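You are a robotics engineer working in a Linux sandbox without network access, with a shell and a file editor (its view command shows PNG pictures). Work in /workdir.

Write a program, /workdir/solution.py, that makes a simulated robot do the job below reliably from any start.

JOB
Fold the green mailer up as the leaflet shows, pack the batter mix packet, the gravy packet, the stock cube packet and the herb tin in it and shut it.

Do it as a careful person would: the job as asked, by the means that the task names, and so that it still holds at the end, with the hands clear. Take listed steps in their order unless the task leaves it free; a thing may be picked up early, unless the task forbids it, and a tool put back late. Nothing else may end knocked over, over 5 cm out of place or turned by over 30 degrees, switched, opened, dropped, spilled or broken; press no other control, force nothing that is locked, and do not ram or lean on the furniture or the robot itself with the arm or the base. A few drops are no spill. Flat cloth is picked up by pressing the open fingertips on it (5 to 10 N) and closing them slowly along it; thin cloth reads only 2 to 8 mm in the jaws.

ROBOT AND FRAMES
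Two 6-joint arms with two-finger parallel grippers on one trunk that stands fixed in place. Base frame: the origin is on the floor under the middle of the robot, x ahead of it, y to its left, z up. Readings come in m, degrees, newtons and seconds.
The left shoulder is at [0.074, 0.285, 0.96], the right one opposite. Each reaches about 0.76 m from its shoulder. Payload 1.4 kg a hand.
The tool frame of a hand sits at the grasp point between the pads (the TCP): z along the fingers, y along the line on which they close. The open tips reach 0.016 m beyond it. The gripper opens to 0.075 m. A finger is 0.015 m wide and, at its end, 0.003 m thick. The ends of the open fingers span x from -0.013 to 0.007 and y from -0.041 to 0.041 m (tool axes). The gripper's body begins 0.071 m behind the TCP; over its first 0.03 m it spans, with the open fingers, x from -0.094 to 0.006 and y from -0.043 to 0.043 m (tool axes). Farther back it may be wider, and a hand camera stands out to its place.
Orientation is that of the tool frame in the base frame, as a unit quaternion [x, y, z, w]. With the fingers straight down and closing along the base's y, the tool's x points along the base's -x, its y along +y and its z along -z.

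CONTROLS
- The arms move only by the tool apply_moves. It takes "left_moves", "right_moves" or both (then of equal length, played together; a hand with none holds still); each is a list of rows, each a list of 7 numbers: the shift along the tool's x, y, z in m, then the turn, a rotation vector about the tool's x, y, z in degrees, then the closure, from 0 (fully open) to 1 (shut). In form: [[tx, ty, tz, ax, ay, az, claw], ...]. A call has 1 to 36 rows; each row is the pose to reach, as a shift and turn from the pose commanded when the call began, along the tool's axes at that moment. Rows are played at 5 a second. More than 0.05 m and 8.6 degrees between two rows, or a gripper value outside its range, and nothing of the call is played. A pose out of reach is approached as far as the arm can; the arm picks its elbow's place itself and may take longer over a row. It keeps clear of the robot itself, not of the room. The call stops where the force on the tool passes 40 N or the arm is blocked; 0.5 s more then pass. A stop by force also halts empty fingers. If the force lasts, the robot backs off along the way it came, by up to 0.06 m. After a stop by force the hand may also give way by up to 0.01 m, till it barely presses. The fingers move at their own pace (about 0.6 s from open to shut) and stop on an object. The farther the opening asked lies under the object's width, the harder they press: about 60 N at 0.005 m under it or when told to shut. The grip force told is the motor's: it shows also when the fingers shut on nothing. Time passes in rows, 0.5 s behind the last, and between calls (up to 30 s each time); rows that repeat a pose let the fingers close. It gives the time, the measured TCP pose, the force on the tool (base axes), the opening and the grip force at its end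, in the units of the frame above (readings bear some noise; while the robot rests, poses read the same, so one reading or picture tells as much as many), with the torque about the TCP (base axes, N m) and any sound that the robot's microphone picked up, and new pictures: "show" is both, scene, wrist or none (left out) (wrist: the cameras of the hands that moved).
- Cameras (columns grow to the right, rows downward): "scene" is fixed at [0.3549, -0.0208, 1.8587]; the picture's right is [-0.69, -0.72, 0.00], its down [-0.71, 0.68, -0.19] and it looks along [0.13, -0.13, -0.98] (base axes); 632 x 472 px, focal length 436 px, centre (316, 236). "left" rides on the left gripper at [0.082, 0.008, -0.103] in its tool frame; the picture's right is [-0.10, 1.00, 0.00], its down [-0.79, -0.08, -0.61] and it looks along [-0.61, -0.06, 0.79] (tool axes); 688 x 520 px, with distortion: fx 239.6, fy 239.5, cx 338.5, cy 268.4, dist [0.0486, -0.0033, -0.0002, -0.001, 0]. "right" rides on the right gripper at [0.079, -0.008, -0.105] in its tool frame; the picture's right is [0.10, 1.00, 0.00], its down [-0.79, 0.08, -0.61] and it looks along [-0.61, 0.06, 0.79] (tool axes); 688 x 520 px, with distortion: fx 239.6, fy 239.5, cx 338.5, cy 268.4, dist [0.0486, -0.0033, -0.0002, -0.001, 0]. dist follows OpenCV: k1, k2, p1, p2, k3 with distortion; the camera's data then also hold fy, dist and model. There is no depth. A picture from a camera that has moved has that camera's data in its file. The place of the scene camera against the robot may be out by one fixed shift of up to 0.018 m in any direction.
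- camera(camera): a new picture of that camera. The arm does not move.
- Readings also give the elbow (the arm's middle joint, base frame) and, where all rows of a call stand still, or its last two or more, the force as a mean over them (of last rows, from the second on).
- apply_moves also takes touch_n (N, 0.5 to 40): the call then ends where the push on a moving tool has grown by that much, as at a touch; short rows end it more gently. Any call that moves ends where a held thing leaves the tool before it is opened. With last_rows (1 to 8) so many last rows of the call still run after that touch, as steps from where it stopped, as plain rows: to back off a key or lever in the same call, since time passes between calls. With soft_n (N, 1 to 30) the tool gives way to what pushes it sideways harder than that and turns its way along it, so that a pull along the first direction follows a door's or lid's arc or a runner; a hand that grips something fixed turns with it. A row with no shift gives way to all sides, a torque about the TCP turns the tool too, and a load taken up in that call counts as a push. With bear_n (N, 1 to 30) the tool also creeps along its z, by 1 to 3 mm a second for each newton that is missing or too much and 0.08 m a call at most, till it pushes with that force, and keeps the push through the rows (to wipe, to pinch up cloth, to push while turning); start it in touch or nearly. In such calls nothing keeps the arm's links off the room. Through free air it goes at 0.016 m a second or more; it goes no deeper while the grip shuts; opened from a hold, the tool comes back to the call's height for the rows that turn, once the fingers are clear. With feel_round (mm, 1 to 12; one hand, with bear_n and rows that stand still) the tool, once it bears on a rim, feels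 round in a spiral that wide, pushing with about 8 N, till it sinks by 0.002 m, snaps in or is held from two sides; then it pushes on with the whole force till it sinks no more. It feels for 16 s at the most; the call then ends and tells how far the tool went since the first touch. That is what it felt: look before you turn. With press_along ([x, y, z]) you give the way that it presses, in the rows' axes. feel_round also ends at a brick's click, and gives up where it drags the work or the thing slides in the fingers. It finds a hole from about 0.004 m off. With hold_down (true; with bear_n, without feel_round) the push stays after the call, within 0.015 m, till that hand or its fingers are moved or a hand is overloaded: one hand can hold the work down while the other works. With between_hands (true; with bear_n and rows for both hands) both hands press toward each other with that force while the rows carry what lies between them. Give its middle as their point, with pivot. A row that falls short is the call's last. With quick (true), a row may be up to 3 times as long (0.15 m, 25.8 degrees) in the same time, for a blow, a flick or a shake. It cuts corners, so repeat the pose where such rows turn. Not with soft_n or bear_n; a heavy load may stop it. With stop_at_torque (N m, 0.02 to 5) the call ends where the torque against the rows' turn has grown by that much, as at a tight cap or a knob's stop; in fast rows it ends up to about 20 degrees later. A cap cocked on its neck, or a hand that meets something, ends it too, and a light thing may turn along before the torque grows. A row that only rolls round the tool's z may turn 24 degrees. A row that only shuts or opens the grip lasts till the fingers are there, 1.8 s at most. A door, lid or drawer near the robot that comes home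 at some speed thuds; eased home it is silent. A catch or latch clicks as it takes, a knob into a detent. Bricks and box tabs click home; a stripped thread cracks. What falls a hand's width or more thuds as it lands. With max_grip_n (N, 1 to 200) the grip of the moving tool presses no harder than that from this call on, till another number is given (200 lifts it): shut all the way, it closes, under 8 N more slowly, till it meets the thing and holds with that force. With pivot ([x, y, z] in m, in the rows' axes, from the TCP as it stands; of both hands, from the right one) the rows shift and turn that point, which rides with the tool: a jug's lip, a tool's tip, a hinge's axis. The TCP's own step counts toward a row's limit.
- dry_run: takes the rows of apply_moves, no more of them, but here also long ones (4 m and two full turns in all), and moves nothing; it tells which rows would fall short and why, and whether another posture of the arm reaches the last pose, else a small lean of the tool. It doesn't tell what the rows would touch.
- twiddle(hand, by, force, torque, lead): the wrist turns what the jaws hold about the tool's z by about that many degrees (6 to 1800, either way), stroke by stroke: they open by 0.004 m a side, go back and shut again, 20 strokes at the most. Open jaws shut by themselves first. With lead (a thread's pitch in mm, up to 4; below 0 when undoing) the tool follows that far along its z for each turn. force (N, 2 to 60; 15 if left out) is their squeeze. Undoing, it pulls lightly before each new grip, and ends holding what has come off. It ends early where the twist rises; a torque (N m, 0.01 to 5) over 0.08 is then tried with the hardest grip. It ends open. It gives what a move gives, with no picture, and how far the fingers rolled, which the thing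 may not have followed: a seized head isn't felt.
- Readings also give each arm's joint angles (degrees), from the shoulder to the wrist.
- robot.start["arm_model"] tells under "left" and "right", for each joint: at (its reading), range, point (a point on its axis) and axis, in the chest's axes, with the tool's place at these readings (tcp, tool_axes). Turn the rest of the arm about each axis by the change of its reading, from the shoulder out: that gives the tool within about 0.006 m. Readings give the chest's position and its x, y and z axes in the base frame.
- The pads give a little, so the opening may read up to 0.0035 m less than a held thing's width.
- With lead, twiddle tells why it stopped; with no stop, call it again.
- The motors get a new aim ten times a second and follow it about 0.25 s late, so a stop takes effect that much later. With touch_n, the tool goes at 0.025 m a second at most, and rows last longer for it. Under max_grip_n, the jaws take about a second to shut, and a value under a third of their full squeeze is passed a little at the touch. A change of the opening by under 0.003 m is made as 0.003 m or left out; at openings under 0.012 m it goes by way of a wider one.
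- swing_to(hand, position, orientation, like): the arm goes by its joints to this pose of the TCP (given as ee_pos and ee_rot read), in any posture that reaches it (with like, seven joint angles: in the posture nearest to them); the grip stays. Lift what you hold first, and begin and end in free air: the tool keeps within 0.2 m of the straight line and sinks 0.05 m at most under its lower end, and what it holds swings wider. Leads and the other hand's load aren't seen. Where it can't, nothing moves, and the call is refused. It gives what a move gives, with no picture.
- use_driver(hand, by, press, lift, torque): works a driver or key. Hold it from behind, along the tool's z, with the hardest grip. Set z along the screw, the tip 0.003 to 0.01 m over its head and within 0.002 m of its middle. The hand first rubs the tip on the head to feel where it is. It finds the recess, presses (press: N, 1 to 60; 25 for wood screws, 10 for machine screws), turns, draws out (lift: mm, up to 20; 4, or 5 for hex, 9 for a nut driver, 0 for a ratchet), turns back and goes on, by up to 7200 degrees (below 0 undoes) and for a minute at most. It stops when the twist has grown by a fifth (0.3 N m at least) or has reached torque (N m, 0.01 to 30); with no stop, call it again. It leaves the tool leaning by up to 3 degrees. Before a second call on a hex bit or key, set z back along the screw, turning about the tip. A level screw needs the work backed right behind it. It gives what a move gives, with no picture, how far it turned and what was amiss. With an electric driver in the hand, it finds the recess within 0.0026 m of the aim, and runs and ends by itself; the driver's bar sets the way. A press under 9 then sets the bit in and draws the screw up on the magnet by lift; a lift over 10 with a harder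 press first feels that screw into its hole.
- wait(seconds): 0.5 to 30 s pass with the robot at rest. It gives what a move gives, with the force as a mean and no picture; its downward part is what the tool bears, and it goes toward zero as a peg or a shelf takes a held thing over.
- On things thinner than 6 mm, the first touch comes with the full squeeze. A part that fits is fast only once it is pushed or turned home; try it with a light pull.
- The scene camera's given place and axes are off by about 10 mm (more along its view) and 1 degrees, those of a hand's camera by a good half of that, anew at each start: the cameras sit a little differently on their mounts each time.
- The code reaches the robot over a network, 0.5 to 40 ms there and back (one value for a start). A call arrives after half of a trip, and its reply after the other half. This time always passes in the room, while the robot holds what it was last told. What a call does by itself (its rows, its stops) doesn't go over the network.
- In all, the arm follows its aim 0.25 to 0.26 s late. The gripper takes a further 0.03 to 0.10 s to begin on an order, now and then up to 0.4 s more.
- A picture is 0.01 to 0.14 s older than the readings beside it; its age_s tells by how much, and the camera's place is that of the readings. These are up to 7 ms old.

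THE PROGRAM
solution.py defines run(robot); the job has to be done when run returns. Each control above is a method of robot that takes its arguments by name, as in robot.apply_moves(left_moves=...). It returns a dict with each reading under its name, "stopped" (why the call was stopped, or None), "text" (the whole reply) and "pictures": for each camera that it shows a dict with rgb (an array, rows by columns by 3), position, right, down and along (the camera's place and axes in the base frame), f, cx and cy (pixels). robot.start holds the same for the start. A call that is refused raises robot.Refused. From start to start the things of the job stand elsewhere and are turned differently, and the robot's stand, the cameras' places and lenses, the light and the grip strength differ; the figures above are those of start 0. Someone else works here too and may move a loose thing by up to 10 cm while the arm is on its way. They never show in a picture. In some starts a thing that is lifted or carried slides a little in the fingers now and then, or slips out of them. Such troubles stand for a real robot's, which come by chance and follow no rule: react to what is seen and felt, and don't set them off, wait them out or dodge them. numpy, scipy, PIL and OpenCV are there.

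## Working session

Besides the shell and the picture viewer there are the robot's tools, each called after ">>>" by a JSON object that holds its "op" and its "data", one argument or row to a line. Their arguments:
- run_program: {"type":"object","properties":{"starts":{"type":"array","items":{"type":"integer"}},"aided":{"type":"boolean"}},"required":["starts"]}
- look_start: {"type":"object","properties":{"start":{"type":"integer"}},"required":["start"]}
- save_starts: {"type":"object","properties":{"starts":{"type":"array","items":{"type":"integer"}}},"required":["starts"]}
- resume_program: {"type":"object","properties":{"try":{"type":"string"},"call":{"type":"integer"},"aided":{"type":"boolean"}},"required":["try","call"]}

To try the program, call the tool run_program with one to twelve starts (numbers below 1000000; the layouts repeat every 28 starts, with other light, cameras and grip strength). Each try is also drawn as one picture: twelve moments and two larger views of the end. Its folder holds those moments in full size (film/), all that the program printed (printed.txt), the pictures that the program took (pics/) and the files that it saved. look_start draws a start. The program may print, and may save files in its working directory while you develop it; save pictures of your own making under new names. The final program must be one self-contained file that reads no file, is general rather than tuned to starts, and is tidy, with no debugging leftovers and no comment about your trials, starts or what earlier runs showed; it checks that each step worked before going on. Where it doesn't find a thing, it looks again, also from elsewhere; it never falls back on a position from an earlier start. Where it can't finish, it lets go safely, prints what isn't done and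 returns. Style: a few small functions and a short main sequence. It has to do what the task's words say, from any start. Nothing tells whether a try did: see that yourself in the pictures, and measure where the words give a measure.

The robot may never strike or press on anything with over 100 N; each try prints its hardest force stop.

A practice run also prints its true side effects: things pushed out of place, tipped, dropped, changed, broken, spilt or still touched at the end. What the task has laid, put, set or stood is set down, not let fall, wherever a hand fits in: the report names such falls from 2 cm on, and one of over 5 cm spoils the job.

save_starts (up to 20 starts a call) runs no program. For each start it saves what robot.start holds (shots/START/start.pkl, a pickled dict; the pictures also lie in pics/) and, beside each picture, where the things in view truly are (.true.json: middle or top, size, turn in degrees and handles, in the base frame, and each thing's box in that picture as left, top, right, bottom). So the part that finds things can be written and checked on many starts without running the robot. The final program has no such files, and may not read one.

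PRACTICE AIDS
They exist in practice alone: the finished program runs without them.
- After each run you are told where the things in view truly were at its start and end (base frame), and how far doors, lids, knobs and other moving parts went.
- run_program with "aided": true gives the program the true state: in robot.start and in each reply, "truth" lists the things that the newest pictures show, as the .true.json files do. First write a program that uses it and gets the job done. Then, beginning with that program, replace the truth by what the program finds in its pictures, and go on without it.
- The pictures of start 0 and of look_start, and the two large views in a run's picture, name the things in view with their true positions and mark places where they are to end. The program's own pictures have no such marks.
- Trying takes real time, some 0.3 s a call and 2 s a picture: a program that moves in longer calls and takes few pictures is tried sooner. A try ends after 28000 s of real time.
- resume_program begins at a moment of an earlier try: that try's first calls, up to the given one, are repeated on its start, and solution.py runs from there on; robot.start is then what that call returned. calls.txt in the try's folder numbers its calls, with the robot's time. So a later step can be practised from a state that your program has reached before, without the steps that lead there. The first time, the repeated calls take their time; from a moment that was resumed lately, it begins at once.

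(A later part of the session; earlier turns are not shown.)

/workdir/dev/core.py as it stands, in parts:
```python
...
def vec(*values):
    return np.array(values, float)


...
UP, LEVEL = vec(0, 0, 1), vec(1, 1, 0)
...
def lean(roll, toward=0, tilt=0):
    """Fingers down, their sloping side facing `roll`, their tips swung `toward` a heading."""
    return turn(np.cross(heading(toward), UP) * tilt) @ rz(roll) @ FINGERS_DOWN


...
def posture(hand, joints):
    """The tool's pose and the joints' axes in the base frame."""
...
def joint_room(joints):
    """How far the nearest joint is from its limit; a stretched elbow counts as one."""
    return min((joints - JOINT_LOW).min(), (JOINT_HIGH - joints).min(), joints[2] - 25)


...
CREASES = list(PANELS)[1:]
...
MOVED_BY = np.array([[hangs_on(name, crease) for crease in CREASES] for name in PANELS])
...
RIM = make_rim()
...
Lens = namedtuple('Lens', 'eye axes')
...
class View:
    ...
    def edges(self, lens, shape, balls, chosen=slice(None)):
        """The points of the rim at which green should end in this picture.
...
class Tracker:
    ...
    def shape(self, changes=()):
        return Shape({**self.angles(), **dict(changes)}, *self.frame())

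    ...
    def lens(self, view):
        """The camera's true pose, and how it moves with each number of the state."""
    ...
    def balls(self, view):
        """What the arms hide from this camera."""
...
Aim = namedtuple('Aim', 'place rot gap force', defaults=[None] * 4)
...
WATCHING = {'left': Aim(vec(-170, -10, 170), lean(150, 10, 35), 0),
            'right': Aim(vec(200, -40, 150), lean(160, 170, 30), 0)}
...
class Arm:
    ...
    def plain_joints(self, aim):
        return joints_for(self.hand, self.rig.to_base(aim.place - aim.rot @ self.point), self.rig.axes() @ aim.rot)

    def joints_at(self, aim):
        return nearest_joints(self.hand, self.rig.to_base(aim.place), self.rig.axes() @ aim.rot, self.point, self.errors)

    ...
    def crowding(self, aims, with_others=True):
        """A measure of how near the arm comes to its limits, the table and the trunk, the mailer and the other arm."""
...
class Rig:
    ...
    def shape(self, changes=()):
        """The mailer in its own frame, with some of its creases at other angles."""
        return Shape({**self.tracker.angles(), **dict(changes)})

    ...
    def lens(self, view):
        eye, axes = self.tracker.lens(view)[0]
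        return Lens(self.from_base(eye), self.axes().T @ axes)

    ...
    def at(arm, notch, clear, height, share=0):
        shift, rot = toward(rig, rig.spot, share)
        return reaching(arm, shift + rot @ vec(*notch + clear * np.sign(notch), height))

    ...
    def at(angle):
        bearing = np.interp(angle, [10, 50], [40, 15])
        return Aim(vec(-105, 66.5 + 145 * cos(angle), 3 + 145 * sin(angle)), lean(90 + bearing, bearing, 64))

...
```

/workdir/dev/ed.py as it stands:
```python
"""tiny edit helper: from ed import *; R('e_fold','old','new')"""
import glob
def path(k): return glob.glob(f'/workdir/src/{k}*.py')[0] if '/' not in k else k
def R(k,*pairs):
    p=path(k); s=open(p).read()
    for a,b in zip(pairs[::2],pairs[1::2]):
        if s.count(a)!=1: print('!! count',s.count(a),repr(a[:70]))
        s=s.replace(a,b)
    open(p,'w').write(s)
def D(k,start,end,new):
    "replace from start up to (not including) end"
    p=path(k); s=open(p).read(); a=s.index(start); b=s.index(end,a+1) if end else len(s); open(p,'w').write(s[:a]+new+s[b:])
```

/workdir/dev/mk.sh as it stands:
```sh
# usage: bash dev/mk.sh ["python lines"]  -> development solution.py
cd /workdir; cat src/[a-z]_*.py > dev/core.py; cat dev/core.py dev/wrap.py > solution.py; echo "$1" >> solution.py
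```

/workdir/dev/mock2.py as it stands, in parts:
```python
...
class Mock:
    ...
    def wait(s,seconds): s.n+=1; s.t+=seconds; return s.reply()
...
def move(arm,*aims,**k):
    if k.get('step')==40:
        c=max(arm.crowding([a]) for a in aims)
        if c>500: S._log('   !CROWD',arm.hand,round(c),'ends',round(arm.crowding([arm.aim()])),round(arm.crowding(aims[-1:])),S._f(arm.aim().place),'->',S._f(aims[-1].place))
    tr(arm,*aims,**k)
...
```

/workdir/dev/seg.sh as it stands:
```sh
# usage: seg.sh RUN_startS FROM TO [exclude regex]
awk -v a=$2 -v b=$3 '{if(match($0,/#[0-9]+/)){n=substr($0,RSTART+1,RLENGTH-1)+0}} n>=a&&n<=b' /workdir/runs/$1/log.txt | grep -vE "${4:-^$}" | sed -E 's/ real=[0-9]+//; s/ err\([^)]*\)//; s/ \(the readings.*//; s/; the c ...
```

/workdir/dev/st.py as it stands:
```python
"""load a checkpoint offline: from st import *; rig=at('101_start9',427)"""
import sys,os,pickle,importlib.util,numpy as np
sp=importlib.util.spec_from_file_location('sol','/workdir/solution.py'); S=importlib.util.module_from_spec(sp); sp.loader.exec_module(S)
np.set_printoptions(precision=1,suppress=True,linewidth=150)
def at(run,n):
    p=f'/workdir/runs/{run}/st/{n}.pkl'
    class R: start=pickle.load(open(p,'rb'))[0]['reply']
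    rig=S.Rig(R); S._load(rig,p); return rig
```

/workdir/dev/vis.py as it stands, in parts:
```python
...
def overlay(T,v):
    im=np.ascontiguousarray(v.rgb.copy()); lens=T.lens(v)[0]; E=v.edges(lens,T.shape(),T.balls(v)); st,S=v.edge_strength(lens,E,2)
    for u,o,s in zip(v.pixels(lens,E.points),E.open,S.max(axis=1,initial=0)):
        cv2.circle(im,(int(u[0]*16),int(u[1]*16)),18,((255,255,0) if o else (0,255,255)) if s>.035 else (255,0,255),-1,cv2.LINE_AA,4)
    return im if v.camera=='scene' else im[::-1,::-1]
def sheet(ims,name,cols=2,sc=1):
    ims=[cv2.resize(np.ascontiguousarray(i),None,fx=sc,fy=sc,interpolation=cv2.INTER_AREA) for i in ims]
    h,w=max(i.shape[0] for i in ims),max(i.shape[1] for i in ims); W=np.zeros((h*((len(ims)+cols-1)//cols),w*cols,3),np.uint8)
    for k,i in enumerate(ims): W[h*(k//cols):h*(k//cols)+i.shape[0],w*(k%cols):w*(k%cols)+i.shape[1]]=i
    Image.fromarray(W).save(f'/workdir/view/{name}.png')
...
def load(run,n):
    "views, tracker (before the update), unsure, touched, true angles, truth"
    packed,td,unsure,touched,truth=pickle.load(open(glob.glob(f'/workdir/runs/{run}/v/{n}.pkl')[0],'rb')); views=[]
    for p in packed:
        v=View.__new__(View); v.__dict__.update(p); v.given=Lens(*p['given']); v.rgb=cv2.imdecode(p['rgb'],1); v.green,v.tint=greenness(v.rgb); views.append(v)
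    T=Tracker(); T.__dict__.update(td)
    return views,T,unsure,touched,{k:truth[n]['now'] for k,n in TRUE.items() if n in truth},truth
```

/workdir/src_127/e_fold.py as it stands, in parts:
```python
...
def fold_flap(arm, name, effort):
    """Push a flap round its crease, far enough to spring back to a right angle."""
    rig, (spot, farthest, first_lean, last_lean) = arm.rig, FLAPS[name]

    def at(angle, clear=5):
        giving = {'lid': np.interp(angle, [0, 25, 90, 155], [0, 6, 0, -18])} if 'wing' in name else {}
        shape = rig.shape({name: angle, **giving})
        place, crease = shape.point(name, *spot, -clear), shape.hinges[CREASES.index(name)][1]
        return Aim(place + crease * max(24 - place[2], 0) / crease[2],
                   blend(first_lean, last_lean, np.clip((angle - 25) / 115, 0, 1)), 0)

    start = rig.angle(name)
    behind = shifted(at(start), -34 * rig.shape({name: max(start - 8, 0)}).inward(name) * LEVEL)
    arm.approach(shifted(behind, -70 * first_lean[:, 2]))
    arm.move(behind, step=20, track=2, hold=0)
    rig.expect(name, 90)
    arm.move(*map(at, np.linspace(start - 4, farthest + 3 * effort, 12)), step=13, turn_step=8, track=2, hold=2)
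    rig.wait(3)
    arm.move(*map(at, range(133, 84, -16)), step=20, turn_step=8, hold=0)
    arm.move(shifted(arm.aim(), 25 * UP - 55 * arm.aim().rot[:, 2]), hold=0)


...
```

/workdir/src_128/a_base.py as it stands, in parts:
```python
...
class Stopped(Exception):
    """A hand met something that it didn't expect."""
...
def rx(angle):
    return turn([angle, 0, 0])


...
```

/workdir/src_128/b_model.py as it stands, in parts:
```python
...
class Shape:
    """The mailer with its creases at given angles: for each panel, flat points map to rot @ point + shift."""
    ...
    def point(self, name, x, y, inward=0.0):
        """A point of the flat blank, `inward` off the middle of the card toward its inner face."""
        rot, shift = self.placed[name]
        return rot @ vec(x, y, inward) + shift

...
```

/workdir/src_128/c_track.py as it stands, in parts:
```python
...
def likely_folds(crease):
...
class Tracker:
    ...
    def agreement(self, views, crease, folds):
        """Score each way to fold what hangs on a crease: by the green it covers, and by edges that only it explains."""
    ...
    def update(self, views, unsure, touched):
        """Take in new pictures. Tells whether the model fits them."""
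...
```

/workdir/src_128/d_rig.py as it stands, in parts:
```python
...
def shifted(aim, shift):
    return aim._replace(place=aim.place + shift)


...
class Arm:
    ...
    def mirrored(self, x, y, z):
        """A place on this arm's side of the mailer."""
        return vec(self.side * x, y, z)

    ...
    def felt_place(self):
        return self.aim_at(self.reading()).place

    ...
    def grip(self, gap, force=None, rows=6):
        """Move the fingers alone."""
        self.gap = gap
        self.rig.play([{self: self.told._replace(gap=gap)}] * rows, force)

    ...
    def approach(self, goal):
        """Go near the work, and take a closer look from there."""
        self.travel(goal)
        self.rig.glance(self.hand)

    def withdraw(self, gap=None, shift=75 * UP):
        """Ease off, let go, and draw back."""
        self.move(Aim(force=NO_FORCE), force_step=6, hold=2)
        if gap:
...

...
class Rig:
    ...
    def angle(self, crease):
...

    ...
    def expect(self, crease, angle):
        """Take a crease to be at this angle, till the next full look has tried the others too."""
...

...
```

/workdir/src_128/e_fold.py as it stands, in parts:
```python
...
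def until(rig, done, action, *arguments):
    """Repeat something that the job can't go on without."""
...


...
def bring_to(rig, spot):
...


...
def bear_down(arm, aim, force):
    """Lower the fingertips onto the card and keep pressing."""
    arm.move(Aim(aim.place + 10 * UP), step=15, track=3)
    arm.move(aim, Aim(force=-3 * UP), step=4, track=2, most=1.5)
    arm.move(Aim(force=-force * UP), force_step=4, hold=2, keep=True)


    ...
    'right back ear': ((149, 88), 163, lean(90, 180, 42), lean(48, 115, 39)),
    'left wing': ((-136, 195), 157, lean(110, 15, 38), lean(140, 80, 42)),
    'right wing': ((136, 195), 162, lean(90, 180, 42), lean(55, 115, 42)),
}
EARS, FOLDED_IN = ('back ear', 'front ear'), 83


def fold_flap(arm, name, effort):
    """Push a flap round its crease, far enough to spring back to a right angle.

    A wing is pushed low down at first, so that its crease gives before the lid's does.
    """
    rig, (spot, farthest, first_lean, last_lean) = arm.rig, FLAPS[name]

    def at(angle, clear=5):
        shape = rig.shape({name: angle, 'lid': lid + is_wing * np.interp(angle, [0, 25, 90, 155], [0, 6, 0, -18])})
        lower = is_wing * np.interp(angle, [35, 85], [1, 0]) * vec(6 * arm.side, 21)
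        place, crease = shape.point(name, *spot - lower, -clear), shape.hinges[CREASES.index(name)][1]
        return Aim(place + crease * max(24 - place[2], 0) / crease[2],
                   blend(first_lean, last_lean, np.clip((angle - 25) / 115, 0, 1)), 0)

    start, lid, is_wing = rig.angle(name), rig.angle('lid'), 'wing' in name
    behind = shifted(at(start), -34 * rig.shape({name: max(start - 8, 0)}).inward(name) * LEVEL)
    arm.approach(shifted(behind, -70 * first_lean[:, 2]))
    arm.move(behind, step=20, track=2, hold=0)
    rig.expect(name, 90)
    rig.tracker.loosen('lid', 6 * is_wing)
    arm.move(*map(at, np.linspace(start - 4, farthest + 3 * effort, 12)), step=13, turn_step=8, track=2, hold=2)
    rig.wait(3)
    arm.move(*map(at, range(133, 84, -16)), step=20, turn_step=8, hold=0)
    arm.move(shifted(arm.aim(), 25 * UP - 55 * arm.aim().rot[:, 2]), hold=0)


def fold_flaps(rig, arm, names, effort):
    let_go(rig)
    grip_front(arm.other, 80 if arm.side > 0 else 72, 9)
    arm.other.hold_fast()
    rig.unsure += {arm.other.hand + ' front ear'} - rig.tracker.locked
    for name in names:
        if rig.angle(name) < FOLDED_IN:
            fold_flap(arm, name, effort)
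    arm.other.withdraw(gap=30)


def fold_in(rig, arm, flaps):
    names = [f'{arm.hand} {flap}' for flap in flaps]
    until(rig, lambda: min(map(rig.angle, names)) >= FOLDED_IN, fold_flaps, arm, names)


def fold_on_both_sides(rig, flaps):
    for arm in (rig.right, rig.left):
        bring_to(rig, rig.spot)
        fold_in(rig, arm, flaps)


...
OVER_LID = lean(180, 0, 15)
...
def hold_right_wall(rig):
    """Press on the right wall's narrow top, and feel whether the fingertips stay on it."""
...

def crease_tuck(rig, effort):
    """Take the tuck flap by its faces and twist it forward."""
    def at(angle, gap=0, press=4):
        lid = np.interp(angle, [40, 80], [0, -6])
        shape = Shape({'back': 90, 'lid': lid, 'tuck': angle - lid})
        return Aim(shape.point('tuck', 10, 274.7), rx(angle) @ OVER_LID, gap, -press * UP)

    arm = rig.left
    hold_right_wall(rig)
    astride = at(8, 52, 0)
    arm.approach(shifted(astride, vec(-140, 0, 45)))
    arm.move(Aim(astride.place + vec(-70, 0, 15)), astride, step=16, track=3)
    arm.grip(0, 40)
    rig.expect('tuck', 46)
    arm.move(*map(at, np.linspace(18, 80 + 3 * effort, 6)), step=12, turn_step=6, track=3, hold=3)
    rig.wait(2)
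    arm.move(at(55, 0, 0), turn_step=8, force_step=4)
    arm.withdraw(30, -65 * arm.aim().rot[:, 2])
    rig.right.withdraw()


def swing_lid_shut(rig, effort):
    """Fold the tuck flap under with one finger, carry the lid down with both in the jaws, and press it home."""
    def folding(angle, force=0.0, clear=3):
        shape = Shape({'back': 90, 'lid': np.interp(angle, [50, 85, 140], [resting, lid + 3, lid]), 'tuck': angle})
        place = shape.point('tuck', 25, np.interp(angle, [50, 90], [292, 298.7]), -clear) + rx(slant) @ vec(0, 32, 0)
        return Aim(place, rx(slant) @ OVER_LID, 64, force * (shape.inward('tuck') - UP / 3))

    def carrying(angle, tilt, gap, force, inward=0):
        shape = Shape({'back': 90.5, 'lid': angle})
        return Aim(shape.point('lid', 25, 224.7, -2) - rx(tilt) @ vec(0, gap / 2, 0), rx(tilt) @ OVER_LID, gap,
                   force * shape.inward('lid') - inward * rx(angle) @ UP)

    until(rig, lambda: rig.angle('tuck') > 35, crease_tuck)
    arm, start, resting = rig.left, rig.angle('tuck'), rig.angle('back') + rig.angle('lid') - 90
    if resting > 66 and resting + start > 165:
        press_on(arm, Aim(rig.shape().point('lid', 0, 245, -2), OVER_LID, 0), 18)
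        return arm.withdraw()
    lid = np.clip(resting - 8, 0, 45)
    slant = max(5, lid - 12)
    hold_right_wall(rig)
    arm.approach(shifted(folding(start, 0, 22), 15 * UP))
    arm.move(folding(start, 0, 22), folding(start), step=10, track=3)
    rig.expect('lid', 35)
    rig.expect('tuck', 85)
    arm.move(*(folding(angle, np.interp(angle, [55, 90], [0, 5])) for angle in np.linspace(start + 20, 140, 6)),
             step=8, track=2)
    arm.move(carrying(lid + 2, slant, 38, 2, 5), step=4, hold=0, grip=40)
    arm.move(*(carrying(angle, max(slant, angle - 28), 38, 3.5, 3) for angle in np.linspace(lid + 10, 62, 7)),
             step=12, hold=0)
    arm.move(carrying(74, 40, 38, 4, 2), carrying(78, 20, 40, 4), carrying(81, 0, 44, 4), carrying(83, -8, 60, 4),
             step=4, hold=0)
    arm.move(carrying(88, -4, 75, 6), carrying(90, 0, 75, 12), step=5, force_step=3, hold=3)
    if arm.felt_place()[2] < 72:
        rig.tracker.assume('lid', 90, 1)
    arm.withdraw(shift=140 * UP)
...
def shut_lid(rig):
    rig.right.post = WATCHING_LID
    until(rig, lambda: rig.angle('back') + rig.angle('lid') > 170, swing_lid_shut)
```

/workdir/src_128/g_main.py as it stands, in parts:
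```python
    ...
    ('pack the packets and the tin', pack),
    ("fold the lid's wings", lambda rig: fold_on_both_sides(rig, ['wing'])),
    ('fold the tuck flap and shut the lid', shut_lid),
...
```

```bash
cd /workdir; bash dev/seg.sh 128_start77 866 930 | cut -c1-130; echo; bash dev/seg.sh 128_start60 915 990 'grip' | cut -c1-140
```

```text
#867 LOOK r 0.85 d(1 -1 0)
#869 bear_down r(104 23 76) e(3 -2 -2) F(3 -2 1) g0 M+(-11 9 6 t0) RW=16 
#872 bear_down r(103 24 59) e(2 -1 -9) F(0 0 0) g0 M+(-2 2 2 t0) 
#873 bear_down r(119 13 36) e(18 -12 -32) F(0 0 1) g0 
#874 withdraw<hold_right_wall r(113 16 42) e(11 -9 -26) F(0 -1 -1) g0 
#877 LOOK r 0.88 d(15 -30 -1)
#880 bear_down r(98 27 79) e(0 2 1) F(3 -3 0) g0 M+(-11 8 6 t0) 
#883 bear_down r(101 19 59) e(3 -6 -9) F(1 -3 2) g0 M+(-6 4 3 t0) 
#884 bear_down r(109 15 42) e(11 -10 -26) F(1 0 1) g0 
#885 withdraw<hold_right_wall r(106 15 47) e(8 -10 -21) F(0 0 0) g0 
#888 LOOK r 0.83 d(21 -36 -1)
#891 bear_down r(107 26 78) e(2 1 0) F(3 -4 1) g0 M+(-8 6 5 t0) RW=18 
#894 bear_down r(109 16 49) e(4 -8 -18) F(0 0 0) g0 M+(-3 1 1 t0) IK!3
#895 bear_down r(116 13 39) e(10 -12 -29) F(0 1 0) g0 
#896 withdraw<hold_right_wall r(111 19 48) e(5 -6 -20) F(0 -2 0) g0 
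#897 withdraw<hold_right_wall r(107 29 152) e(1 5 9) F(1 -1 -1) g0 IK!3
#899 LOOK r 0.87 d(9 -26 0)
#901 bear_down r(95 31 91) e(2 6 13) F(0 1 1) g0 M+(-8 8 5 t0) IK!4
#904 bear_down r(93 24 65) e(-1 0 -3) F(2 0 6) g0 M+(-2 1 1 t0) IK!12
#905 bear_down r(94 23 62) e(0 -1 -5) F(0 0 11) g0 
#906 hold_right_wall r(94 20 58) e(0 -4 -9) F(2 0 19) g0 
#908 LOOK l 0.79 d(18 8 0)
#912 crease_tuck l(9 65 206) e(-1 1 -3) F(-2 -1 0) g52 
#913 grip l(10 68 206) e(0 3 -3) F(-2 -2 2) g2 Lid=0 Tk=8 RW=16
   !#914 stopped stopped in row 3 (right hand): the force on the tool passed its limit at 173 N
#914 crease_tuck l(8 46 205) e(0 0 0) F(-1 -2 0) g2 M+(-1 -2 -1 t0) Lid=9 RW=14 
#917 withdraw<let_go l(-8 32 289) e(2 6 0) F(1 0 0) g29 Lid=2 Tk=2 
#926 LOOK slr 0.68 at(405 246 -62) Tk~20/2 RW~100/14
== #926 crease_tuck 1 t=1219
#927 travel<approach r(128 20 132) e(2 -3 -7) F(0 -4 -1) g0 IK!1
#928 LOOK r 0.69 d(1 0 0)
#930 bear_down r(106 21 75) e(4 -4 -3) F(1 -4 -1) g0 M+(-3 2 2 t0) Lid=0 

#915 LOOK slr 0.88 at(388 181 -89) Tk~40/40
#917 LOOK r 0.91 d(0 -1 1)
#919 bear_down r(103 24 75) e(1 -1 -3) F(1 -1 0) g0 
#922 bear_down r(102 26 67) e(1 1 -1) F(1 0 3) g0 
#923 bear_down r(103 26 66) e(2 1 -2) F(1 1 10) g0 
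#924 hold_right_wall r(104 25 64) e(2 0 -4) F(3 0 21) g0 
#925 travel<approach l(26 77 249) e(1 -3 -1) F(-1 -2 -2) g64 IK!3
#926 LOOK l 0.82 d(-4 -1 0)
#928 swing_lid_shut l(25 69 226) e(0 2 4) F(0 3 2) g64 
#935 swing_lid_shut l(23 92 154) e(-2 20 -17) F(0 1 3) g64 Lid=16 Tk=47 
#936 swing_lid_shut l(16 42 141) e(-9 -3 -17) F(-1 6 0) g38 Lid=30 
#937 swing_lid_shut l(13 -56 77) e(-12 -24 -23) F(0 1 0) g38 Lid=85 
   !#938 stopped stopped in row 8 (left hand): the force on the tool passed its limit at 42 N
#938 swing_lid_shut l(15 -55 74) e(0 0 0) F(-2 -4 6) g38 M+(2 3 0 t0) F=91 Tk=52 
#941 withdraw<let_go l(-1 -91 151) e(1 4 2) F(0 -1 -1) g65 Lid=52 Tk=47 
#950 LOOK slr 0.91 at(390 180 -90) Lid~53/52 Tk~47/47
== #950 swing_lid_shut 1 t=1276
#952 LOOK r 0.92 d(0 0 1)
#954 bear_down r(103 23 75) e(1 -2 -3) F(1 0 0) g0 
#957 bear_down r(101 27 68) e(-1 2 0) F(2 -1 4) g0 
#958 bear_down r(101 27 66) e(0 2 -2) F(1 2 11) g0 
#959 hold_right_wall r(103 25 64) e(2 0 -4) F(2 0 20) g0 
#961 LOOK l 0.83 d(-3 -1 1)
#963 swing_lid_shut l(25 -40 159) e(0 2 1) F(-1 0 0) g64 
#970 swing_lid_shut l(28 14 148) e(3 12 11) F(0 -2 1) g64 
#971 swing_lid_shut l(14 -17 112) e(-11 1 -9) F(0 2 1) g38 Lid=71 
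#972 swing_lid_shut l(14 -40 87) e(-11 -8 -14) F(-1 0 2) g38 Lid=84 
#973 swing_lid_shut l(20 -54 75) e(-5 3 -8) F(-1 -1 2) g60 Tk=38 
#974 swing_lid_shut l(20 -61 67) e(-5 4 -1) F(-1 1 11) g75 Lid=87 
#976 withdraw<swing_lid_shut l(23 -62 204) e(-2 3 -3) F(0 0 0) g75 Lid=55 
#983 LOOK slr 0.91 at(390 179 -90) Lid~56/55 Tk~39/39
== #983 swing_lid_shut 2 t=1327
#985 LOOK r 0.95 d(0 0 1)
#987 bear_down r(101 25 77) e(-1 0 -1) F(0 0 1) g0 
#990 bear_down r(102 25 68) e(0 0 0) F(2 -1 6) g0 
```

```bash
cd /workdir; for a in "58 880 954" "78 832 906" "61 858 902"; do set -- $a; echo "-- $1"; bash dev/seg.sh 128_start$1 $2 $3 'grip|bear_down|hold_right|LOOK r ' | cut -c1-120; done; cat dev/vis.py | head -30 | cut -c1-220
```

```text
-- 58
#881 withdraw<crease_tuck l(-6 16 248) e(0 8 8) F(1 1 1) g30 Lid=-1 Tk=48 
#888 LOOK slr 0.73 at(389 184 -90) Tk~48/48
#898 travel<approach l(27 96 248) e(2 -1 -3) F(0 -2 0) g64 IK!4
#899 LOOK l 0.82 d(-2 0 0)
#901 swing_lid_shut l(25 87 222) e(0 3 -1) F(0 3 2) g64 
#908 swing_lid_shut l(22 106 195) e(-3 34 24) F(-5 -3 15) g64 Lid=-8 Tk=115 
#909 swing_lid_shut l(23 22 169) e(-2 -22 11) F(-2 -3 8) g38 B=90 Lid=19 
#910 swing_lid_shut l(19 -55 80) e(-6 -23 -20) F(1 -1 2) g38 Lid=78 Tk=78 
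#911 swing_lid_shut l(22 -57 78) e(-3 -1 -5) F(0 -2 3) g60 F=91 Lid=86 Tk=61 
#912 swing_lid_shut l(23 -63 70) e(-2 2 2) F(-2 -2 14) g75 Tk=50 
#914 withdraw<swing_lid_shut l(26 -62 205) e(1 3 -2) F(-1 0 0) g75 Lid=54 Tk=53 
#921 LOOK slr 0.79 at(388 183 -90) Lid~54/54 Tk~53/53
== #921 swing_lid_shut 1 t=1257
#932 LOOK l 0.89 d(-1 -1 3)
#934 swing_lid_shut l(25 -42 153) e(0 1 0) F(0 0 1) g64 Tk=56 
#941 swing_lid_shut l(24 3 138) e(-1 1 1) F(-4 -9 3) g64 M+(-1 11 -5 t0) B=84 Lid=47 Tk=115 
#942 swing_lid_shut l(18 -28 106) e(-7 -10 -15) F(0 -1 1) g37 M+(-2 6 -3 t0) B=89 Lid=65 Tk=104 
#943 swing_lid_shut l(18 -35 92) e(-7 -3 -8) F(-1 1 2) g37 Lid=71 Tk=101 
#944 swing_lid_shut l(19 -58 73) e(-6 -2 -10) F(0 -1 2) g60 Lid=90 Tk=90 
#945 swing_lid_shut l(19 -63 64) e(-6 2 -3) F(-1 -1 11) g75 
#954 LOOK slr 0.78 at(405 186 -97) Lid~88/91 Tk~87/88
== #954 END t=1308
-- 78
#833 withdraw<crease_tuck l(-6 15 253) e(1 6 13) F(1 1 1) g30 Tk=46 
#840 LOOK slr 0.82 at(388 187 -89) Tk~47/46
#850 travel<approach l(26 91 248) e(1 -4 -3) F(-1 -2 -1) g64 IK!6
#851 LOOK l 0.91 d(-2 2 -3)
#853 swing_lid_shut l(25 83 224) e(0 1 1) F(0 2 1) g64 Lid=-0 
#860 swing_lid_shut l(23 107 194) e(-2 35 23) F(-6 -2 15) g64 Lid=-8 Tk=115 
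#861 swing_lid_shut l(24 29 175) e(-1 -16 17) F(-2 -4 10) g38 B=90 Lid=18 
#862 swing_lid_shut l(22 -53 84) e(-3 -21 -16) F(1 0 1) g38 Lid=75 Tk=81 
#863 swing_lid_shut l(23 -57 77) e(-2 0 -5) F(1 -1 2) g60 F=91 Lid=85 Tk=63 
#864 swing_lid_shut l(23 -60 69) e(-2 5 2) F(-1 -1 12) g74 Tk=52 
#866 withdraw<swing_lid_shut l(24 -62 205) e(-1 3 -2) F(0 0 0) g75 Lid=54 
#873 LOOK slr 0.80 at(386 187 -89) Lid~54/54 Tk~54/54
== #873 swing_lid_shut 1 t=1154
#884 LOOK l 0.86 d(-2 -1 2)
#886 swing_lid_shut l(26 -39 156) e(1 3 1) F(1 0 1) g64 
#893 swing_lid_shut l(26 2 140) e(1 1 3) F(-3 -10 4) g64 M+(-2 7 -3 t0) B=84 Lid=46 Tk=115 RT=82 
#894 swing_lid_shut l(21 -28 108) e(-4 -10 -12) F(0 1 0) g37 M+(-1 5 -2 t0) B=89 Lid=63 Tk=105 
#895 swing_lid_shut l(19 -39 89) e(-6 -7 -11) F(0 1 2) g37 Lid=73 Tk=101 
#896 swing_lid_shut l(20 -54 75) e(-5 3 -8) F(-1 -1 2) g60 Lid=88 Tk=91 
#897 swing_lid_shut l(18 -61 64) e(-7 4 -3) F(-1 0 10) g74 Lid=91 Tk=88 
#906 LOOK slr 0.84 at(400 190 -94) Lid~88/91 Tk~88/88
== #906 END t=1204
-- 61
#859 withdraw<crease_tuck l(-6 15 249) e(1 6 9) F(1 1 1) g30 Tk=47 
#866 LOOK slr 0.82 at(396 182 -89) Tk~45/47
#876 travel<approach l(29 92 250) e(4 -3 -2) F(0 -2 -1) g64 IK!2
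#877 LOOK l 0.81 d(-2 3 0)
#879 swing_lid_shut l(26 83 224) e(1 1 1) F(0 2 1) g64 
#886 swing_lid_shut l(22 80 167) e(-3 9 -4) F(-1 -3 3) g64 Lid=-4 Tk=144 
   !#887 stopped stopped in row 8 (left hand): the held thing left the tool
#888 swing_lid_shut l(19 39 143) e(-6 -6 -15) F(1 4 1) g37 Lid=2 
#889 swing_lid_shut l(18 -31 97) e(-7 1 -4) F(1 4 0) g37 M+(-1 -5 2 t0) Lid=60 Tk=135 RT=82 
#890 swing_lid_shut l(18 -51 77) e(-7 6 -6) F(0 0 2) g60 Lid=85 Tk=94 
#891 swing_lid_shut l(17 -64 63) e(-8 1 -4) F(1 1 9) g75 Lid=91 Tk=89 
#902 LOOK slr 0.86 at(385 183 -88) Lid~87/91 Tk~91/89
== #902 END t=1212
import sys,pickle,json,time,glob,os; sys.path.insert(0,'/workdir/dev')
from core import *
from PIL import Image
np.set_printoptions(precision=2,suppress=True,linewidth=220)
TRUE={'front':'front wall','back':'back wall','lid':'lid','tuck':'tuck flap'}
for h in SIDE: TRUE.update({f'{h} front ear':f'{h} front ear',f'{h} back ear':f'{h} back ear',f'{h} wing':f'{h} lid wing',f'{h} outer':f'{h} outer wall',f'{h} top':f'{h} wall top',f'{h} inner':f'{h} inner wall'})
AB={'front':'F','back':'B','lid':'Lid','tuck':'Tk'}
for h in SIDE: AB.update({f'{h} {n}':h[0].upper()+a for n,a in(('front ear','Fe'),('back ear','Be'),('wing','W'),('outer','O'),('top','T'),('inner','I'))})
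def overlay(T,v):
    im=np.ascontiguousarray(v.rgb.copy()); lens=T.lens(v)[0]; E=v.edges(lens,T.shape(),T.balls(v)); st,S=v.edge_strength(lens,E,2)
    for u,o,s in zip(v.pixels(lens,E.points),E.open,S.max(axis=1,initial=0)):
        cv2.circle(im,(int(u[0]*16),int(u[1]*16)),18,((255,255,0) if o else (0,255,255)) if s>.035 else (255,0,255),-1,cv2.LINE_AA,4)
    return im if v.camera=='scene' else im[::-1,::-1]
def sheet(ims,name,cols=2,sc=1):
    ims=[cv2.resize(np.ascontiguousarray(i),None,fx=sc,fy=sc,interpolation=cv2.INTER_AREA) for i in ims]
    h,w=max(i.shape[0] for i in ims),max(i.shape[1] for i in ims); W=np.zeros((h*((len(ims)+cols-1)//cols),w*cols,3),np.uint8)
    for k,i in enumerate(ims): W[h*(k//cols):h*(k//cols)+i.shape[0],w*(k%cols):w*(k%cols)+i.shape[1]]=i
    Image.fromarray(W).save(f'/workdir/view/{name}.png')
def tip_in_box(T,h,q):
    P=posture(h,q+T.joint_errors(h,q)); o,yaw=T.frame(); return rz(-yaw)@(P.tcp+P.rot@FINGERTIP-o)
def load(run,n):
    "views, tracker (before the update), unsure, touched, true angles, truth"
    packed,td,unsure,touched,truth=pickle.load(open(glob.glob(f'/workdir/runs/{run}/v/{n}.pkl')[0],'rb')); views=[]
    for p in packed:
        v=View.__new__(View); v.__dict__.update(p); v.given=Lens(*p['given']); v.rgb=cv2.imdecode(p['rgb'],1); v.green,v.tint=greenness(v.rgb); views.append(v)
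    T=Tracker(); T.__dict__.update(td)
    return views,T,unsure,touched,{k:truth[n]['now'] for k,n in TRUE.items() if n in truth},truth
```

```bash
cd /workdir/dev; cat > /tmp/t.py <<'E'
import sys; sys.path.insert(0,'/workdir/dev')
from vis import *
views,T,unsure,touched,tr,truth=load('128_start77',804); T.update(views,unsure,touched); print(unsure,{k:(round(T[k][0]),tr[k]) for k in('lid','tuck','right wing','left wing')})
folds=likely_folds('right wing')
for v in views: print(v.camera,T.agreement([v],'right wing',folds)[10::2].round())
print([f['right wing'] for f in folds][10::2])
sheet([overlay(T,v) for v in views],'a',3,.8)
E
python3 /tmp/t.py; cd ..; grep -h -A3 -E "LOOK l " runs/12[2-8]*/log.txt | grep -E "swing_lid_shut l\(.*g6[34]" | awk 'NR%2==0' | sed -E 's/.*(e\([^)]*\) F\([^)]*\)).*(Tk=[0-9]+).*/\1 \2/; s/.*swing_lid_shut l\([^)]*\)//' | tr '\n' ';'
```

```text
['right wing'] {'lid': (18, 16.4), 'tuck': (0, -0.5), 'right wing': (91, 19.1), 'left wing': (-2, -3.4)}
scene [18. 18. 19. 19. 19. 19. 20. 20. 20. 21. 21. 21. 21. 21. 19. 18. 18.]
left [151. 150. 151. 153. 155. 155. 155. 155. 154. 154. 154. 154. 154. 154. 154. 154. 154.]
right [22. 27. 32. 43. 45. 42. 40. 42. 46. 46. 45. 45. 45. 45. 45. 45. 45.]
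[-10, -2, 6, 14, 22, 30, 38, 46, 54, 62, 70, 78, 86, 94, 102, 110, 118]
e(0 7 -1) F(-1 -4 3) Tk=142;e(0 10 0) F(0 -4 4) Tk=141;e(2 8 6) F(0 -4 1) Tk=131; e(1 5 6) F(1 -1 -1) g64 ;e(-1 17 6) F(0 -2 6) Tk=140;e(0 12 0) F(0 -2 4) Tk=141;e(0 9 -4) F(0 -3 2) Tk=142;e(1 10 0) F(-1 -3 4) Tk=138;e(1 12 1) F(-1 -3 5) Tk=142;e(1 12 2) F(-1 -4 4) Tk=136;e(0 13 -1) F(-1 -3 4) Tk=140;e(-1 16 5) F(-2 -2 5) Tk=134;e(0 12 2) F(-1 -4 6) Tk=139;e(-1 15 7) F(-2 -3 6) Tk=138;e(-1 11 1) F(-2 -3 3) Tk=138;e(0 14 2) F(-1 -4 4) Tk=141;e(1 12 -5) F(0 -2 2) Tk=145;e(1 13 2) F(0 -3 3) Tk=139;e(-3 34 24) F(-5 -3 15) Tk=115;e(-1 1 1) F(-4 -9 3) Tk=115;e(-2 20 -17) F(0 1 3) Tk=47; e(3 12 11) F(0 -2 1) g64 ;e(2 18 15) F(0 -2 -1) Tk=47;e(-3 9 -4) F(-1 -3 3) Tk=144;e(-1 10 -3) F(-1 -3 2) Tk=147;e(-1 11 -2) F(-1 -3 3) Tk=145;e(1 11 2) F(-2 -2 4) Tk=139;e(0 6 6) F(-1 -4 0) Tk=136;e(-2 35 23) F(-6 -2 15) Tk=115;e(1 1 3) F(-3 -10 4) Tk=115;e(-2 15 13) F(-2 -4 9) Tk=115;
```

View /workdir/view/a.png

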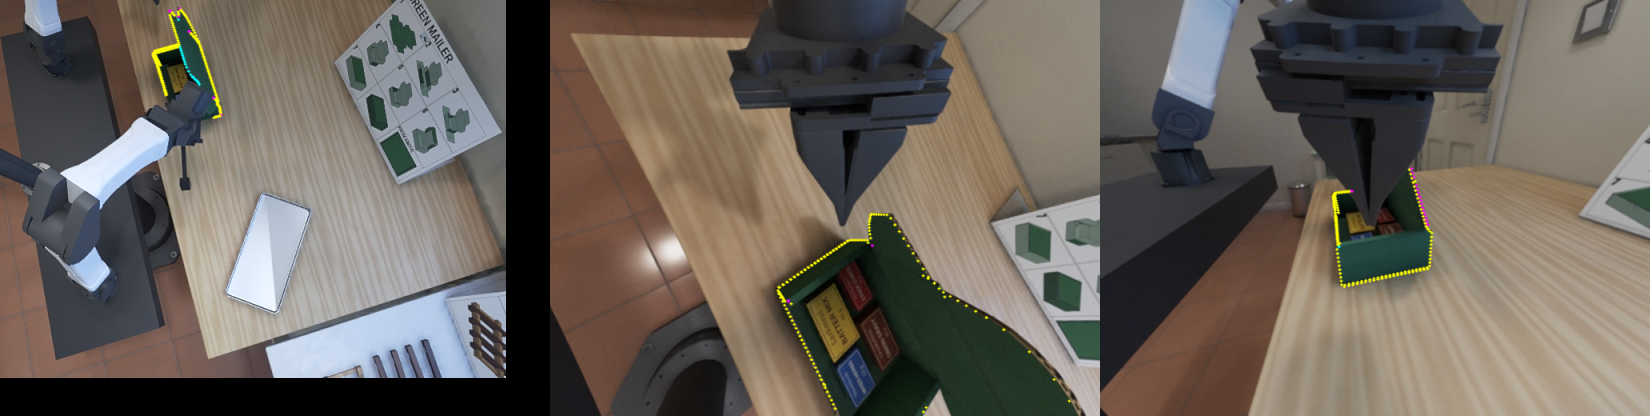

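```bash
cd /workdir/dev; cat > /tmp/t.py <<'E'
import sys; sys.path.insert(0,'/workdir/dev')
from vis import load
from st import *
from core import vec,lean,UP
import copy
rig=at('128_start77',804); views=load('128_start77',804)[0]; T=rig.tracker; arm=rig.right
def fake(aim):
    q=arm.joints_at(aim); out=[]
    for v in (views[0],views[2]):
        w=copy.copy(v); w.joints={**v.joints,'right':q}
        if v.camera=='right':
            a,b=S.posture('right',v.joints['right']),S.posture('right',q); R=b.rot@a.rot.T
            w.given=S.Lens(b.tcp+R@(v.given.eye-a.tcp),R@v.given.axes)
        out.append(w)
    return out
def info(v,crease,ang):
    sh=T.shape({'lid':0,'tuck':0,'right wing':90,'left wing':90,**ang}); lens=T.lens(v)[0]; k=S.CREASES.index(crease)
    e=v.edges(lens,sh,T.balls(v),S.MOVED_BY[S.RIM.panel,k]); p,a=sh.hinges[k]; px=np.linalg.norm(e.across,axis=1)
    s=np.sum(np.radians(np.cross(a,e.points-p))*e.across,axis=1)/px**2
    return np.sqrt(np.sum(s**2*np.where(e.open,1,.3)))
C=[('old',S.WATCHING['right']),('lid',S.WATCHING_LID)]+[(f'{p}{l}',S.Aim(vec(*p),lean(*l),0)) for p,l in [((200,-20,140),(55,55,35)),((170,-10,170),(30,170,35)),((220,0,140),(70,70,30)),((220,20,150),(90,90,30)),((230,30,150),(100,100,25)),((220,10,170),(80,80,20)),((230,30,120),(90,90,30)),((240,50,130),(110,110,30))]]
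for n,aim in C:
    vs=fake(aim); q=arm.plain_joints(aim)
    print(n,'room',round(S.joint_room(q)),'crowd',round(arm.crowding([aim])),'| RW',[(round(info(vs[0],'right wing',{'right wing':a}),1),round(info(vs[1],'right wing',{'right wing':a}),1)) for a in(20,70,90)],'Tk',[round(info(vs[1],'tuck',{'tuck':t,'lid':l}),1) for t,l in((46,0),(74,0),(55,54))],'Lid',[round(info(vs[1],'lid',{'tuck':80,'lid':l}),1) for l in(0,54,88)])
E
python3 /tmp/t.py | sed 's/np.float64//g; s/[()]//g'
```

```text
old room 54 crowd 1 | RW [0.9, 3.8, 0.3, 1.0, 0.4, 0.0] Tk [0.2, 0.3, 2.7] Lid [6.5, 3.2, 5.0]
lid room 31 crowd 1 | RW [0.8, 2.2, 0.4, 0.8, 0.4, 0.1] Tk [2.2, 0.1, 3.5] Lid [11.3, 6.3, 6.5]
200, -20, 14055, 55, 35 room 25 crowd 1 | RW [0.9, 1.1, 0.3, 5.2, 0.3, 2.8] Tk [0.9, 1.7, 0.1] Lid [3.2, 15.0, 0.0]
170, -10, 17030, 170, 35 room 21 crowd 1 | RW [0.9, 2.8, 0.4, 2.1, 0.4, 1.7] Tk [4.1, 2.2, 1.0] Lid [12.0, 3.3, 3.6]
220, 0, 14070, 70, 30 room 40 crowd 1 | RW [0.5, 2.2, 0.3, 2.7, 0.3, 2.1] Tk [1.0, 1.5, 0.0] Lid [5.1, 7.3, 0.1]
220, 20, 15090, 90, 30 room 50 crowd 1 | RW [0.0, 3.1, 0.1, 2.2, 0.1, 1.4] Tk [2.1, 2.7, 0.0] Lid [7.0, 4.2, 0.1]
230, 30, 150100, 100, 25 room 48 crowd 1 | RW [0.0, 3.6, 0.0, 1.8, 0.0, 1.0] Tk [2.4, 2.9, 0.0] Lid [8.0, 2.5, 1.5]
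220, 10, 17080, 80, 20 room 30 crowd 1 | RW [0.0, 2.7, 0.0, 2.2, 0.0, 1.5] Tk [1.7, 0.1, 0.0] Lid [6.2, 2.4, 0.0]
230, 30, 12090, 90, 30 room 57 crowd 1 | RW [0.2, 3.5, 0.1, 2.2, 0.2, 1.3] Tk [1.1, 1.4, 0.0] Lid [6.9, 5.6, 0.1]
240, 50, 130110, 110, 30 room 62 crowd 1 | RW [0.0, 4.2, 0.2, 1.4, 0.4, 0.4] Tk [2.0, 2.9, 0.0] Lid [8.0, 2.4, 1.7]
```

```bash
cd /workdir; sed -n '913,915p' runs/128_start77/calls.txt | cut -c1-200; cat > /tmp/t.py <<'E'
import glob,pickle,numpy as np
for d in sorted(glob.glob('/workdir/runs/12[78]_start*')):
    out=[]
    for p in glob.glob(d+'/v/*.pkl')+glob.glob(d+'/f/*.pkl'):
        x=pickle.load(open(p,'rb'))[0]; j=(x[0] if isinstance(x,list) else x)['joints']
        for h in j:
            if j[h][2]<42: out.append((round(j[h][2]),h[0],p.split('/')[-1][:-4]))
    print(d[-11:],sorted(out)[:5])
E
python3 /tmp/t.py | sed "s/'//g"
```

```text
913 1201.7 s apply_moves
914 1203.0 s apply_moves
915 1204.2 s apply_moves
127_start56 [(30, l, 162)]
127_start61 [(27, l, 167), (31, l, 189)]
127_start62 [(32, l, 184)]
127_start64 [(38, l, 164), (39, r, 640_herb), (41, r, 638_herb)]
127_start66 [(28, l, 159)]
127_start67 [(28, l, 185), (38, l, 207)]
127_start68 [(24, r, 991), (24, r, 991_herb), (25, r, 983), (25, r, 983_herb), (25, r, 985)]
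127_start69 [(29, r, 618_grav), (41, r, 676_stoc)]
127_start70 []
127_start71 [(30, l, 176)]
127_start75 []
127_start77 []
128_start57 [(29, l, 189), (36, r, 710_herb), (38, r, 708_herb)]
128_start58 [(35, l, 189)]
128_start60 [(34, l, 197), (41, r, 669_herb)]
128_start61 [(27, l, 170), (31, l, 192), (37, l, 279)]
128_start66 [(25, l, 162), (28, r, 547), (28, r, 547_grav), (29, r, 767), (30, r, 509)]
128_start69 [(39, r, 735_herb), (40, r, 674_stoc)]
128_start71 [(27, l, 164), (34, l, 186), (40, l, 273)]
128_start77 [(27, r, 928), (28, r, 1011), (28, r, 1041), (28, r, 1044), (28, r, 1055)]
128_start78 [(31, r, 232)]
128_start79 [(24, l, 197), (38, l, 219)]
128_start80 [(27, l, 165), (41, l, 187)]
128_start82 []
```

```bash
cd /workdir/dev; python3 - <<'E'
from ed import *
R('e','''    """Push a flap round its crease, far enough to spring back to a right angle.

    A wing is pushed low down at first, so that its crease gives before the lid's does.
    """
''','''    """Push a flap round its crease, far enough to spring back to a right angle."""
''',
"""        shape = rig.shape({name: angle, 'lid': lid + is_wing * np.interp(angle, [0, 25, 90, 155], [0, 6, 0, -18])})
        lower = is_wing * np.interp(angle, [35, 85], [1, 0]) * vec(6 * arm.side, 21)
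        place, crease = shape.point(name, *spot - lower, -clear), shape.hinges[CREASES.index(name)][1]
""","""        shape = rig.shape({name: angle, 'lid': lid + is_wing * np.interp(angle, [25, 90, 155], [0, 0, -18])})
        place, crease = shape.point(name, *spot, -clear), shape.hinges[CREASES.index(name)][1]
""".replace("[25, 90, 155], [0, 0, -18]","[90, 155], [0, -18]"),
"((-136, 195), 157,","((-136, 195), 155,","((136, 195), 162,","((136, 195), 160,",
'''def fold_flaps(rig, arm, names, effort):''','''def crease_wing(arm, name):
    """Take a wing by its faces and twist it forward. A push on the uncreased wing might fold the lid instead."""
    def at(angle, gap=0):
        inward = 90 + (90 - angle) * arm.side
        return Aim(rig.shape({name: angle}).point(name, arm.side * 114, 198),
                   rx(rig.angle('lid')) @ lean(inward, inward, 25), gap)

    rig = arm.rig
    astride = at(rig.angle(name), 46)
    arm.approach(shifted(astride, arm.mirrored(65, 0, 45)))
    arm.move(astride, step=15, track=3)
    arm.grip(0, 40)
    rig.expect(name, 42)
    arm.move(*map(at, (25, 45, 65, 85)), turn_step=7, track=3, hold=3)
    arm.move(at(50), turn_step=8)
    arm.withdraw(30, -60 * arm.aim().rot[:, 2])


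def fold_flaps(rig, arm, names, effort):''',
"""    for name in names:
        if rig.angle(name) < FOLDED_IN:""","""    for name in names:
        if 'wing' in name and rig.angle(name) < 30:
            crease_wing(arm, name)
        if rig.angle(name) < FOLDED_IN:""",
"""        fold_in(rig, arm, flaps)

""","""        fold_in(rig, arm, flaps)


def fold_wings(rig):
    rig.right.post = WATCHING_WING
    fold_on_both_sides(rig, ['wing'])

""",
"EARS, FOLDED_IN = ('back ear', 'front ear'), 83\n","EARS, FOLDED_IN = ('back ear', 'front ear'), 83\nWATCHING_WING = Aim(vec(170, -10, 170), lean(30, 170, 35), 0)\n",
"""    arm.move(Aim(aim.place + 10 * UP), step=15, track=3)
""","""    arm.move(Aim(aim.place + 10 * UP), step=15, track=3)
    if force > 10 and arm.joints[2] < 31:
        raise Stopped('the arm is stretched too far to press')
""")
D('e',"def crease_tuck","def swing_lid_shut",'''def lid_lowered(rig):
    return rig.angle('back') + rig.angle('lid') - 90


def crease_tuck(rig, effort):
    """Take the tuck flap by its faces and twist it forward, then bend it on down with the upper finger."""
    def on_tuck(angle, y):
        lid = np.interp(angle, [start, 80], [resting, -5])
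        return Shape({'back': 90, 'lid': lid, 'tuck': angle - lid}).point('tuck', 10, y)

    def twisting(angle, gap=0, press=4):
        return Aim(on_tuck(angle, 274.7), rx(angle) @ OVER_LID, gap, -press * UP)

    def bending(angle, press=3):
        fingertip = on_tuck(angle, 319) - rx(max(angle, 70)) @ vec(0, -2, 24)
        return Aim(fingertip - rx(70) @ vec(0, 23, 0), rx(70) @ OVER_LID, 46, -press * UP)

    bring_to(rig, rig.spot)
    arm, resting = rig.left, lid_lowered(rig)
    start = np.clip(resting + rig.angle('tuck'), 8, 60)
    hold_right_wall(rig)
    astride = twisting(start, 52, 0)
    arm.approach(shifted(astride, rx(start) @ vec(-140, 0, 45)))
    arm.move(shifted(astride, rx(start) @ vec(-70, 0, 15)), astride, step=16, track=3)
    arm.grip(0, 40)
    rig.expect('tuck', 68)
    arm.move(*map(twisting, np.linspace(start + 10, 80, 6)), step=12, turn_step=6, track=3, hold=3)
    arm.move(twisting(60, 0, 0), turn_step=8, force_step=4)
    arm.grip(46, rows=3)
    arm.move(bending(50, 0), *map(bending, np.linspace(65, 120 + 3 * effort, 5)), step=8, track=2, most=2, hold=2)
    rig.wait(2)
    arm.move(bending(90, 1), bending(55, 0), step=12)
    arm.withdraw(shift=-45 * arm.aim().rot[:, 2])
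    rig.right.withdraw()


''')
R('e',"""    until(rig, lambda: rig.angle('tuck') > 35, crease_tuck)
    arm, start, resting = rig.left, rig.angle('tuck'), rig.angle('back') + rig.angle('lid') - 90
""","""    until(rig, lambda: rig.angle('tuck') > 50 or lid_lowered(rig) > 35, crease_tuck)
    arm, start, resting = rig.left, rig.angle('tuck'), lid_lowered(rig)
""","rig.angle('back') + rig.angle('lid') > 170","lid_lowered(rig) > 80",
"np.interp(angle, [50, 85, 140], [resting, lid + 3, lid])","np.interp(angle - start, [0, 30, 60], [resting, lid + 3, lid])",
"""    arm.move(*(folding(angle, np.interp(angle, [55, 90], [0, 5])) for angle in np.linspace(start + 20, 140, 6)),
             step=8, track=2)
""","""    arm.move(*(folding(angle, np.interp(angle, [55, 90], [0, 4])) for angle in np.linspace(start + 15, 128, 5)),
             step=8, track=2, most=2)
    if not -11 < arm.felt_place()[2] - arm.aim().place[2] < 18:
        raise Stopped("the tuck flap didn't fold under")
""",
"""        return Aim(shape.point('lid', 25, 224.7, -2) - rx(tilt) @ vec(0, gap / 2, 0), rx(tilt) @ OVER_LID, gap,
""","""        on_lid = shape.point('lid', 25, np.interp(angle - tilt, [0, 20], [232, 224.7]), -2)
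        return Aim(on_lid - rx(tilt) @ vec(0, gap / 2, 0), rx(tilt) @ OVER_LID, gap,
""")
R('g',"lambda rig: fold_on_both_sides(rig, ['wing'])","fold_wings")
E
cd ..; bash dev/mk.sh "RESUME='/workdir/runs/128_start82/st/717.pkl'"; python3 dev/mock2.py 26 2>&1 | tail -2 | cut -c1-200; grep -E "crease|swing|!" /tmp/mock/log.txt | sed -E 's/ e\(.*\) g/ g/' | cut -c1-100 | head -40
```

```text
EXC Unfinished("crease tuck didn't work") [('shut_lid', 1664), ('repeat', 2050), ('repeat', 987), ('swing_lid_shut', 1634)]
mock done 278 calls 47 pictures 376 s
#726 crease_wing r(123 56 115) g46 
#733 crease_wing r(110 40 114) g0 
#734 crease_wing r(112 48 142) g0 
#737 withdraw<crease_wing r(131 27 198) g30 
#765 crease_wing l(-113 65 136) g46 
#772 crease_wing l(-98 48 135) g0 
#773 crease_wing l(-107 49 128) g0 
== #795 swing_lid_shut 0 t=119 real=1
== #795 crease_tuck 0 t=119 real=1
== #835 crease_tuck 1 t=169 real=2
== #875 crease_tuck 2 t=221 real=2
== #915 crease_tuck 3 t=272 real=3
== #955 crease_tuck 4 t=324 real=3
EXC Unfinished("crease tuck didn't work") [('shut_lid', 1664), ('repeat', 2050), ('repeat', 987), ('
```

```bash
cd /workdir; bash dev/mk.sh "RESUME='/workdir/runs/128_start61/st/831.pkl'
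def hold_right_wall(rig): press_on(rig.right, Aim(vec(101, 25, 88), lean(90, 175, 38), 0), 11)"; python3 dev/mock2.py 5 2>&1 | tail -2 | cut -c1-200; grep -E "crease|swing|!" /tmp/mock/log.txt | sed -E 's/ F\(.*\) g/ g/' | cut -c1-100 | head -12; bash dev/mk.sh "RESUME='/workdir/runs/128_start82/st/717.pkl'; VERBOSE=('crease_','fold_flap'); STOP=r' 3\$'"
```

```text
== #915 END t=129 real=1
mock done 84 calls 15 pictures 129 s
== #831 swing_lid_shut 0 t=1110 real=0
== #831 crease_tuck 0 t=1110 real=0
#843 crease_tuck l(9 59 192) e(-1 -7 -17) g52 
#851 crease_tuck l(9 57 181) e(-1 -7 -17) g0 
#852 crease_tuck l(12 57 205) e(2 -6 3) g0 
#861 crease_tuck l(8 31 140) e(-2 -8 -18) g46 
#863 crease_tuck l(12 37 201) e(2 -6 0) g46 
#865 withdraw<crease_tuck l(-2 -10 206) e(0 -12 -10) g46 
#866 withdraw<crease_tuck r(100 28 69) e(-1 3 -19) g0 
#879 swing_lid_shut l(25 64 211) e(0 -6 -4) g64 
#884 swing_lid_shut l(17 65 165) e(-8 -2 -12) g64 
== #891 swing_lid_shut 1 t=87 real=1
```

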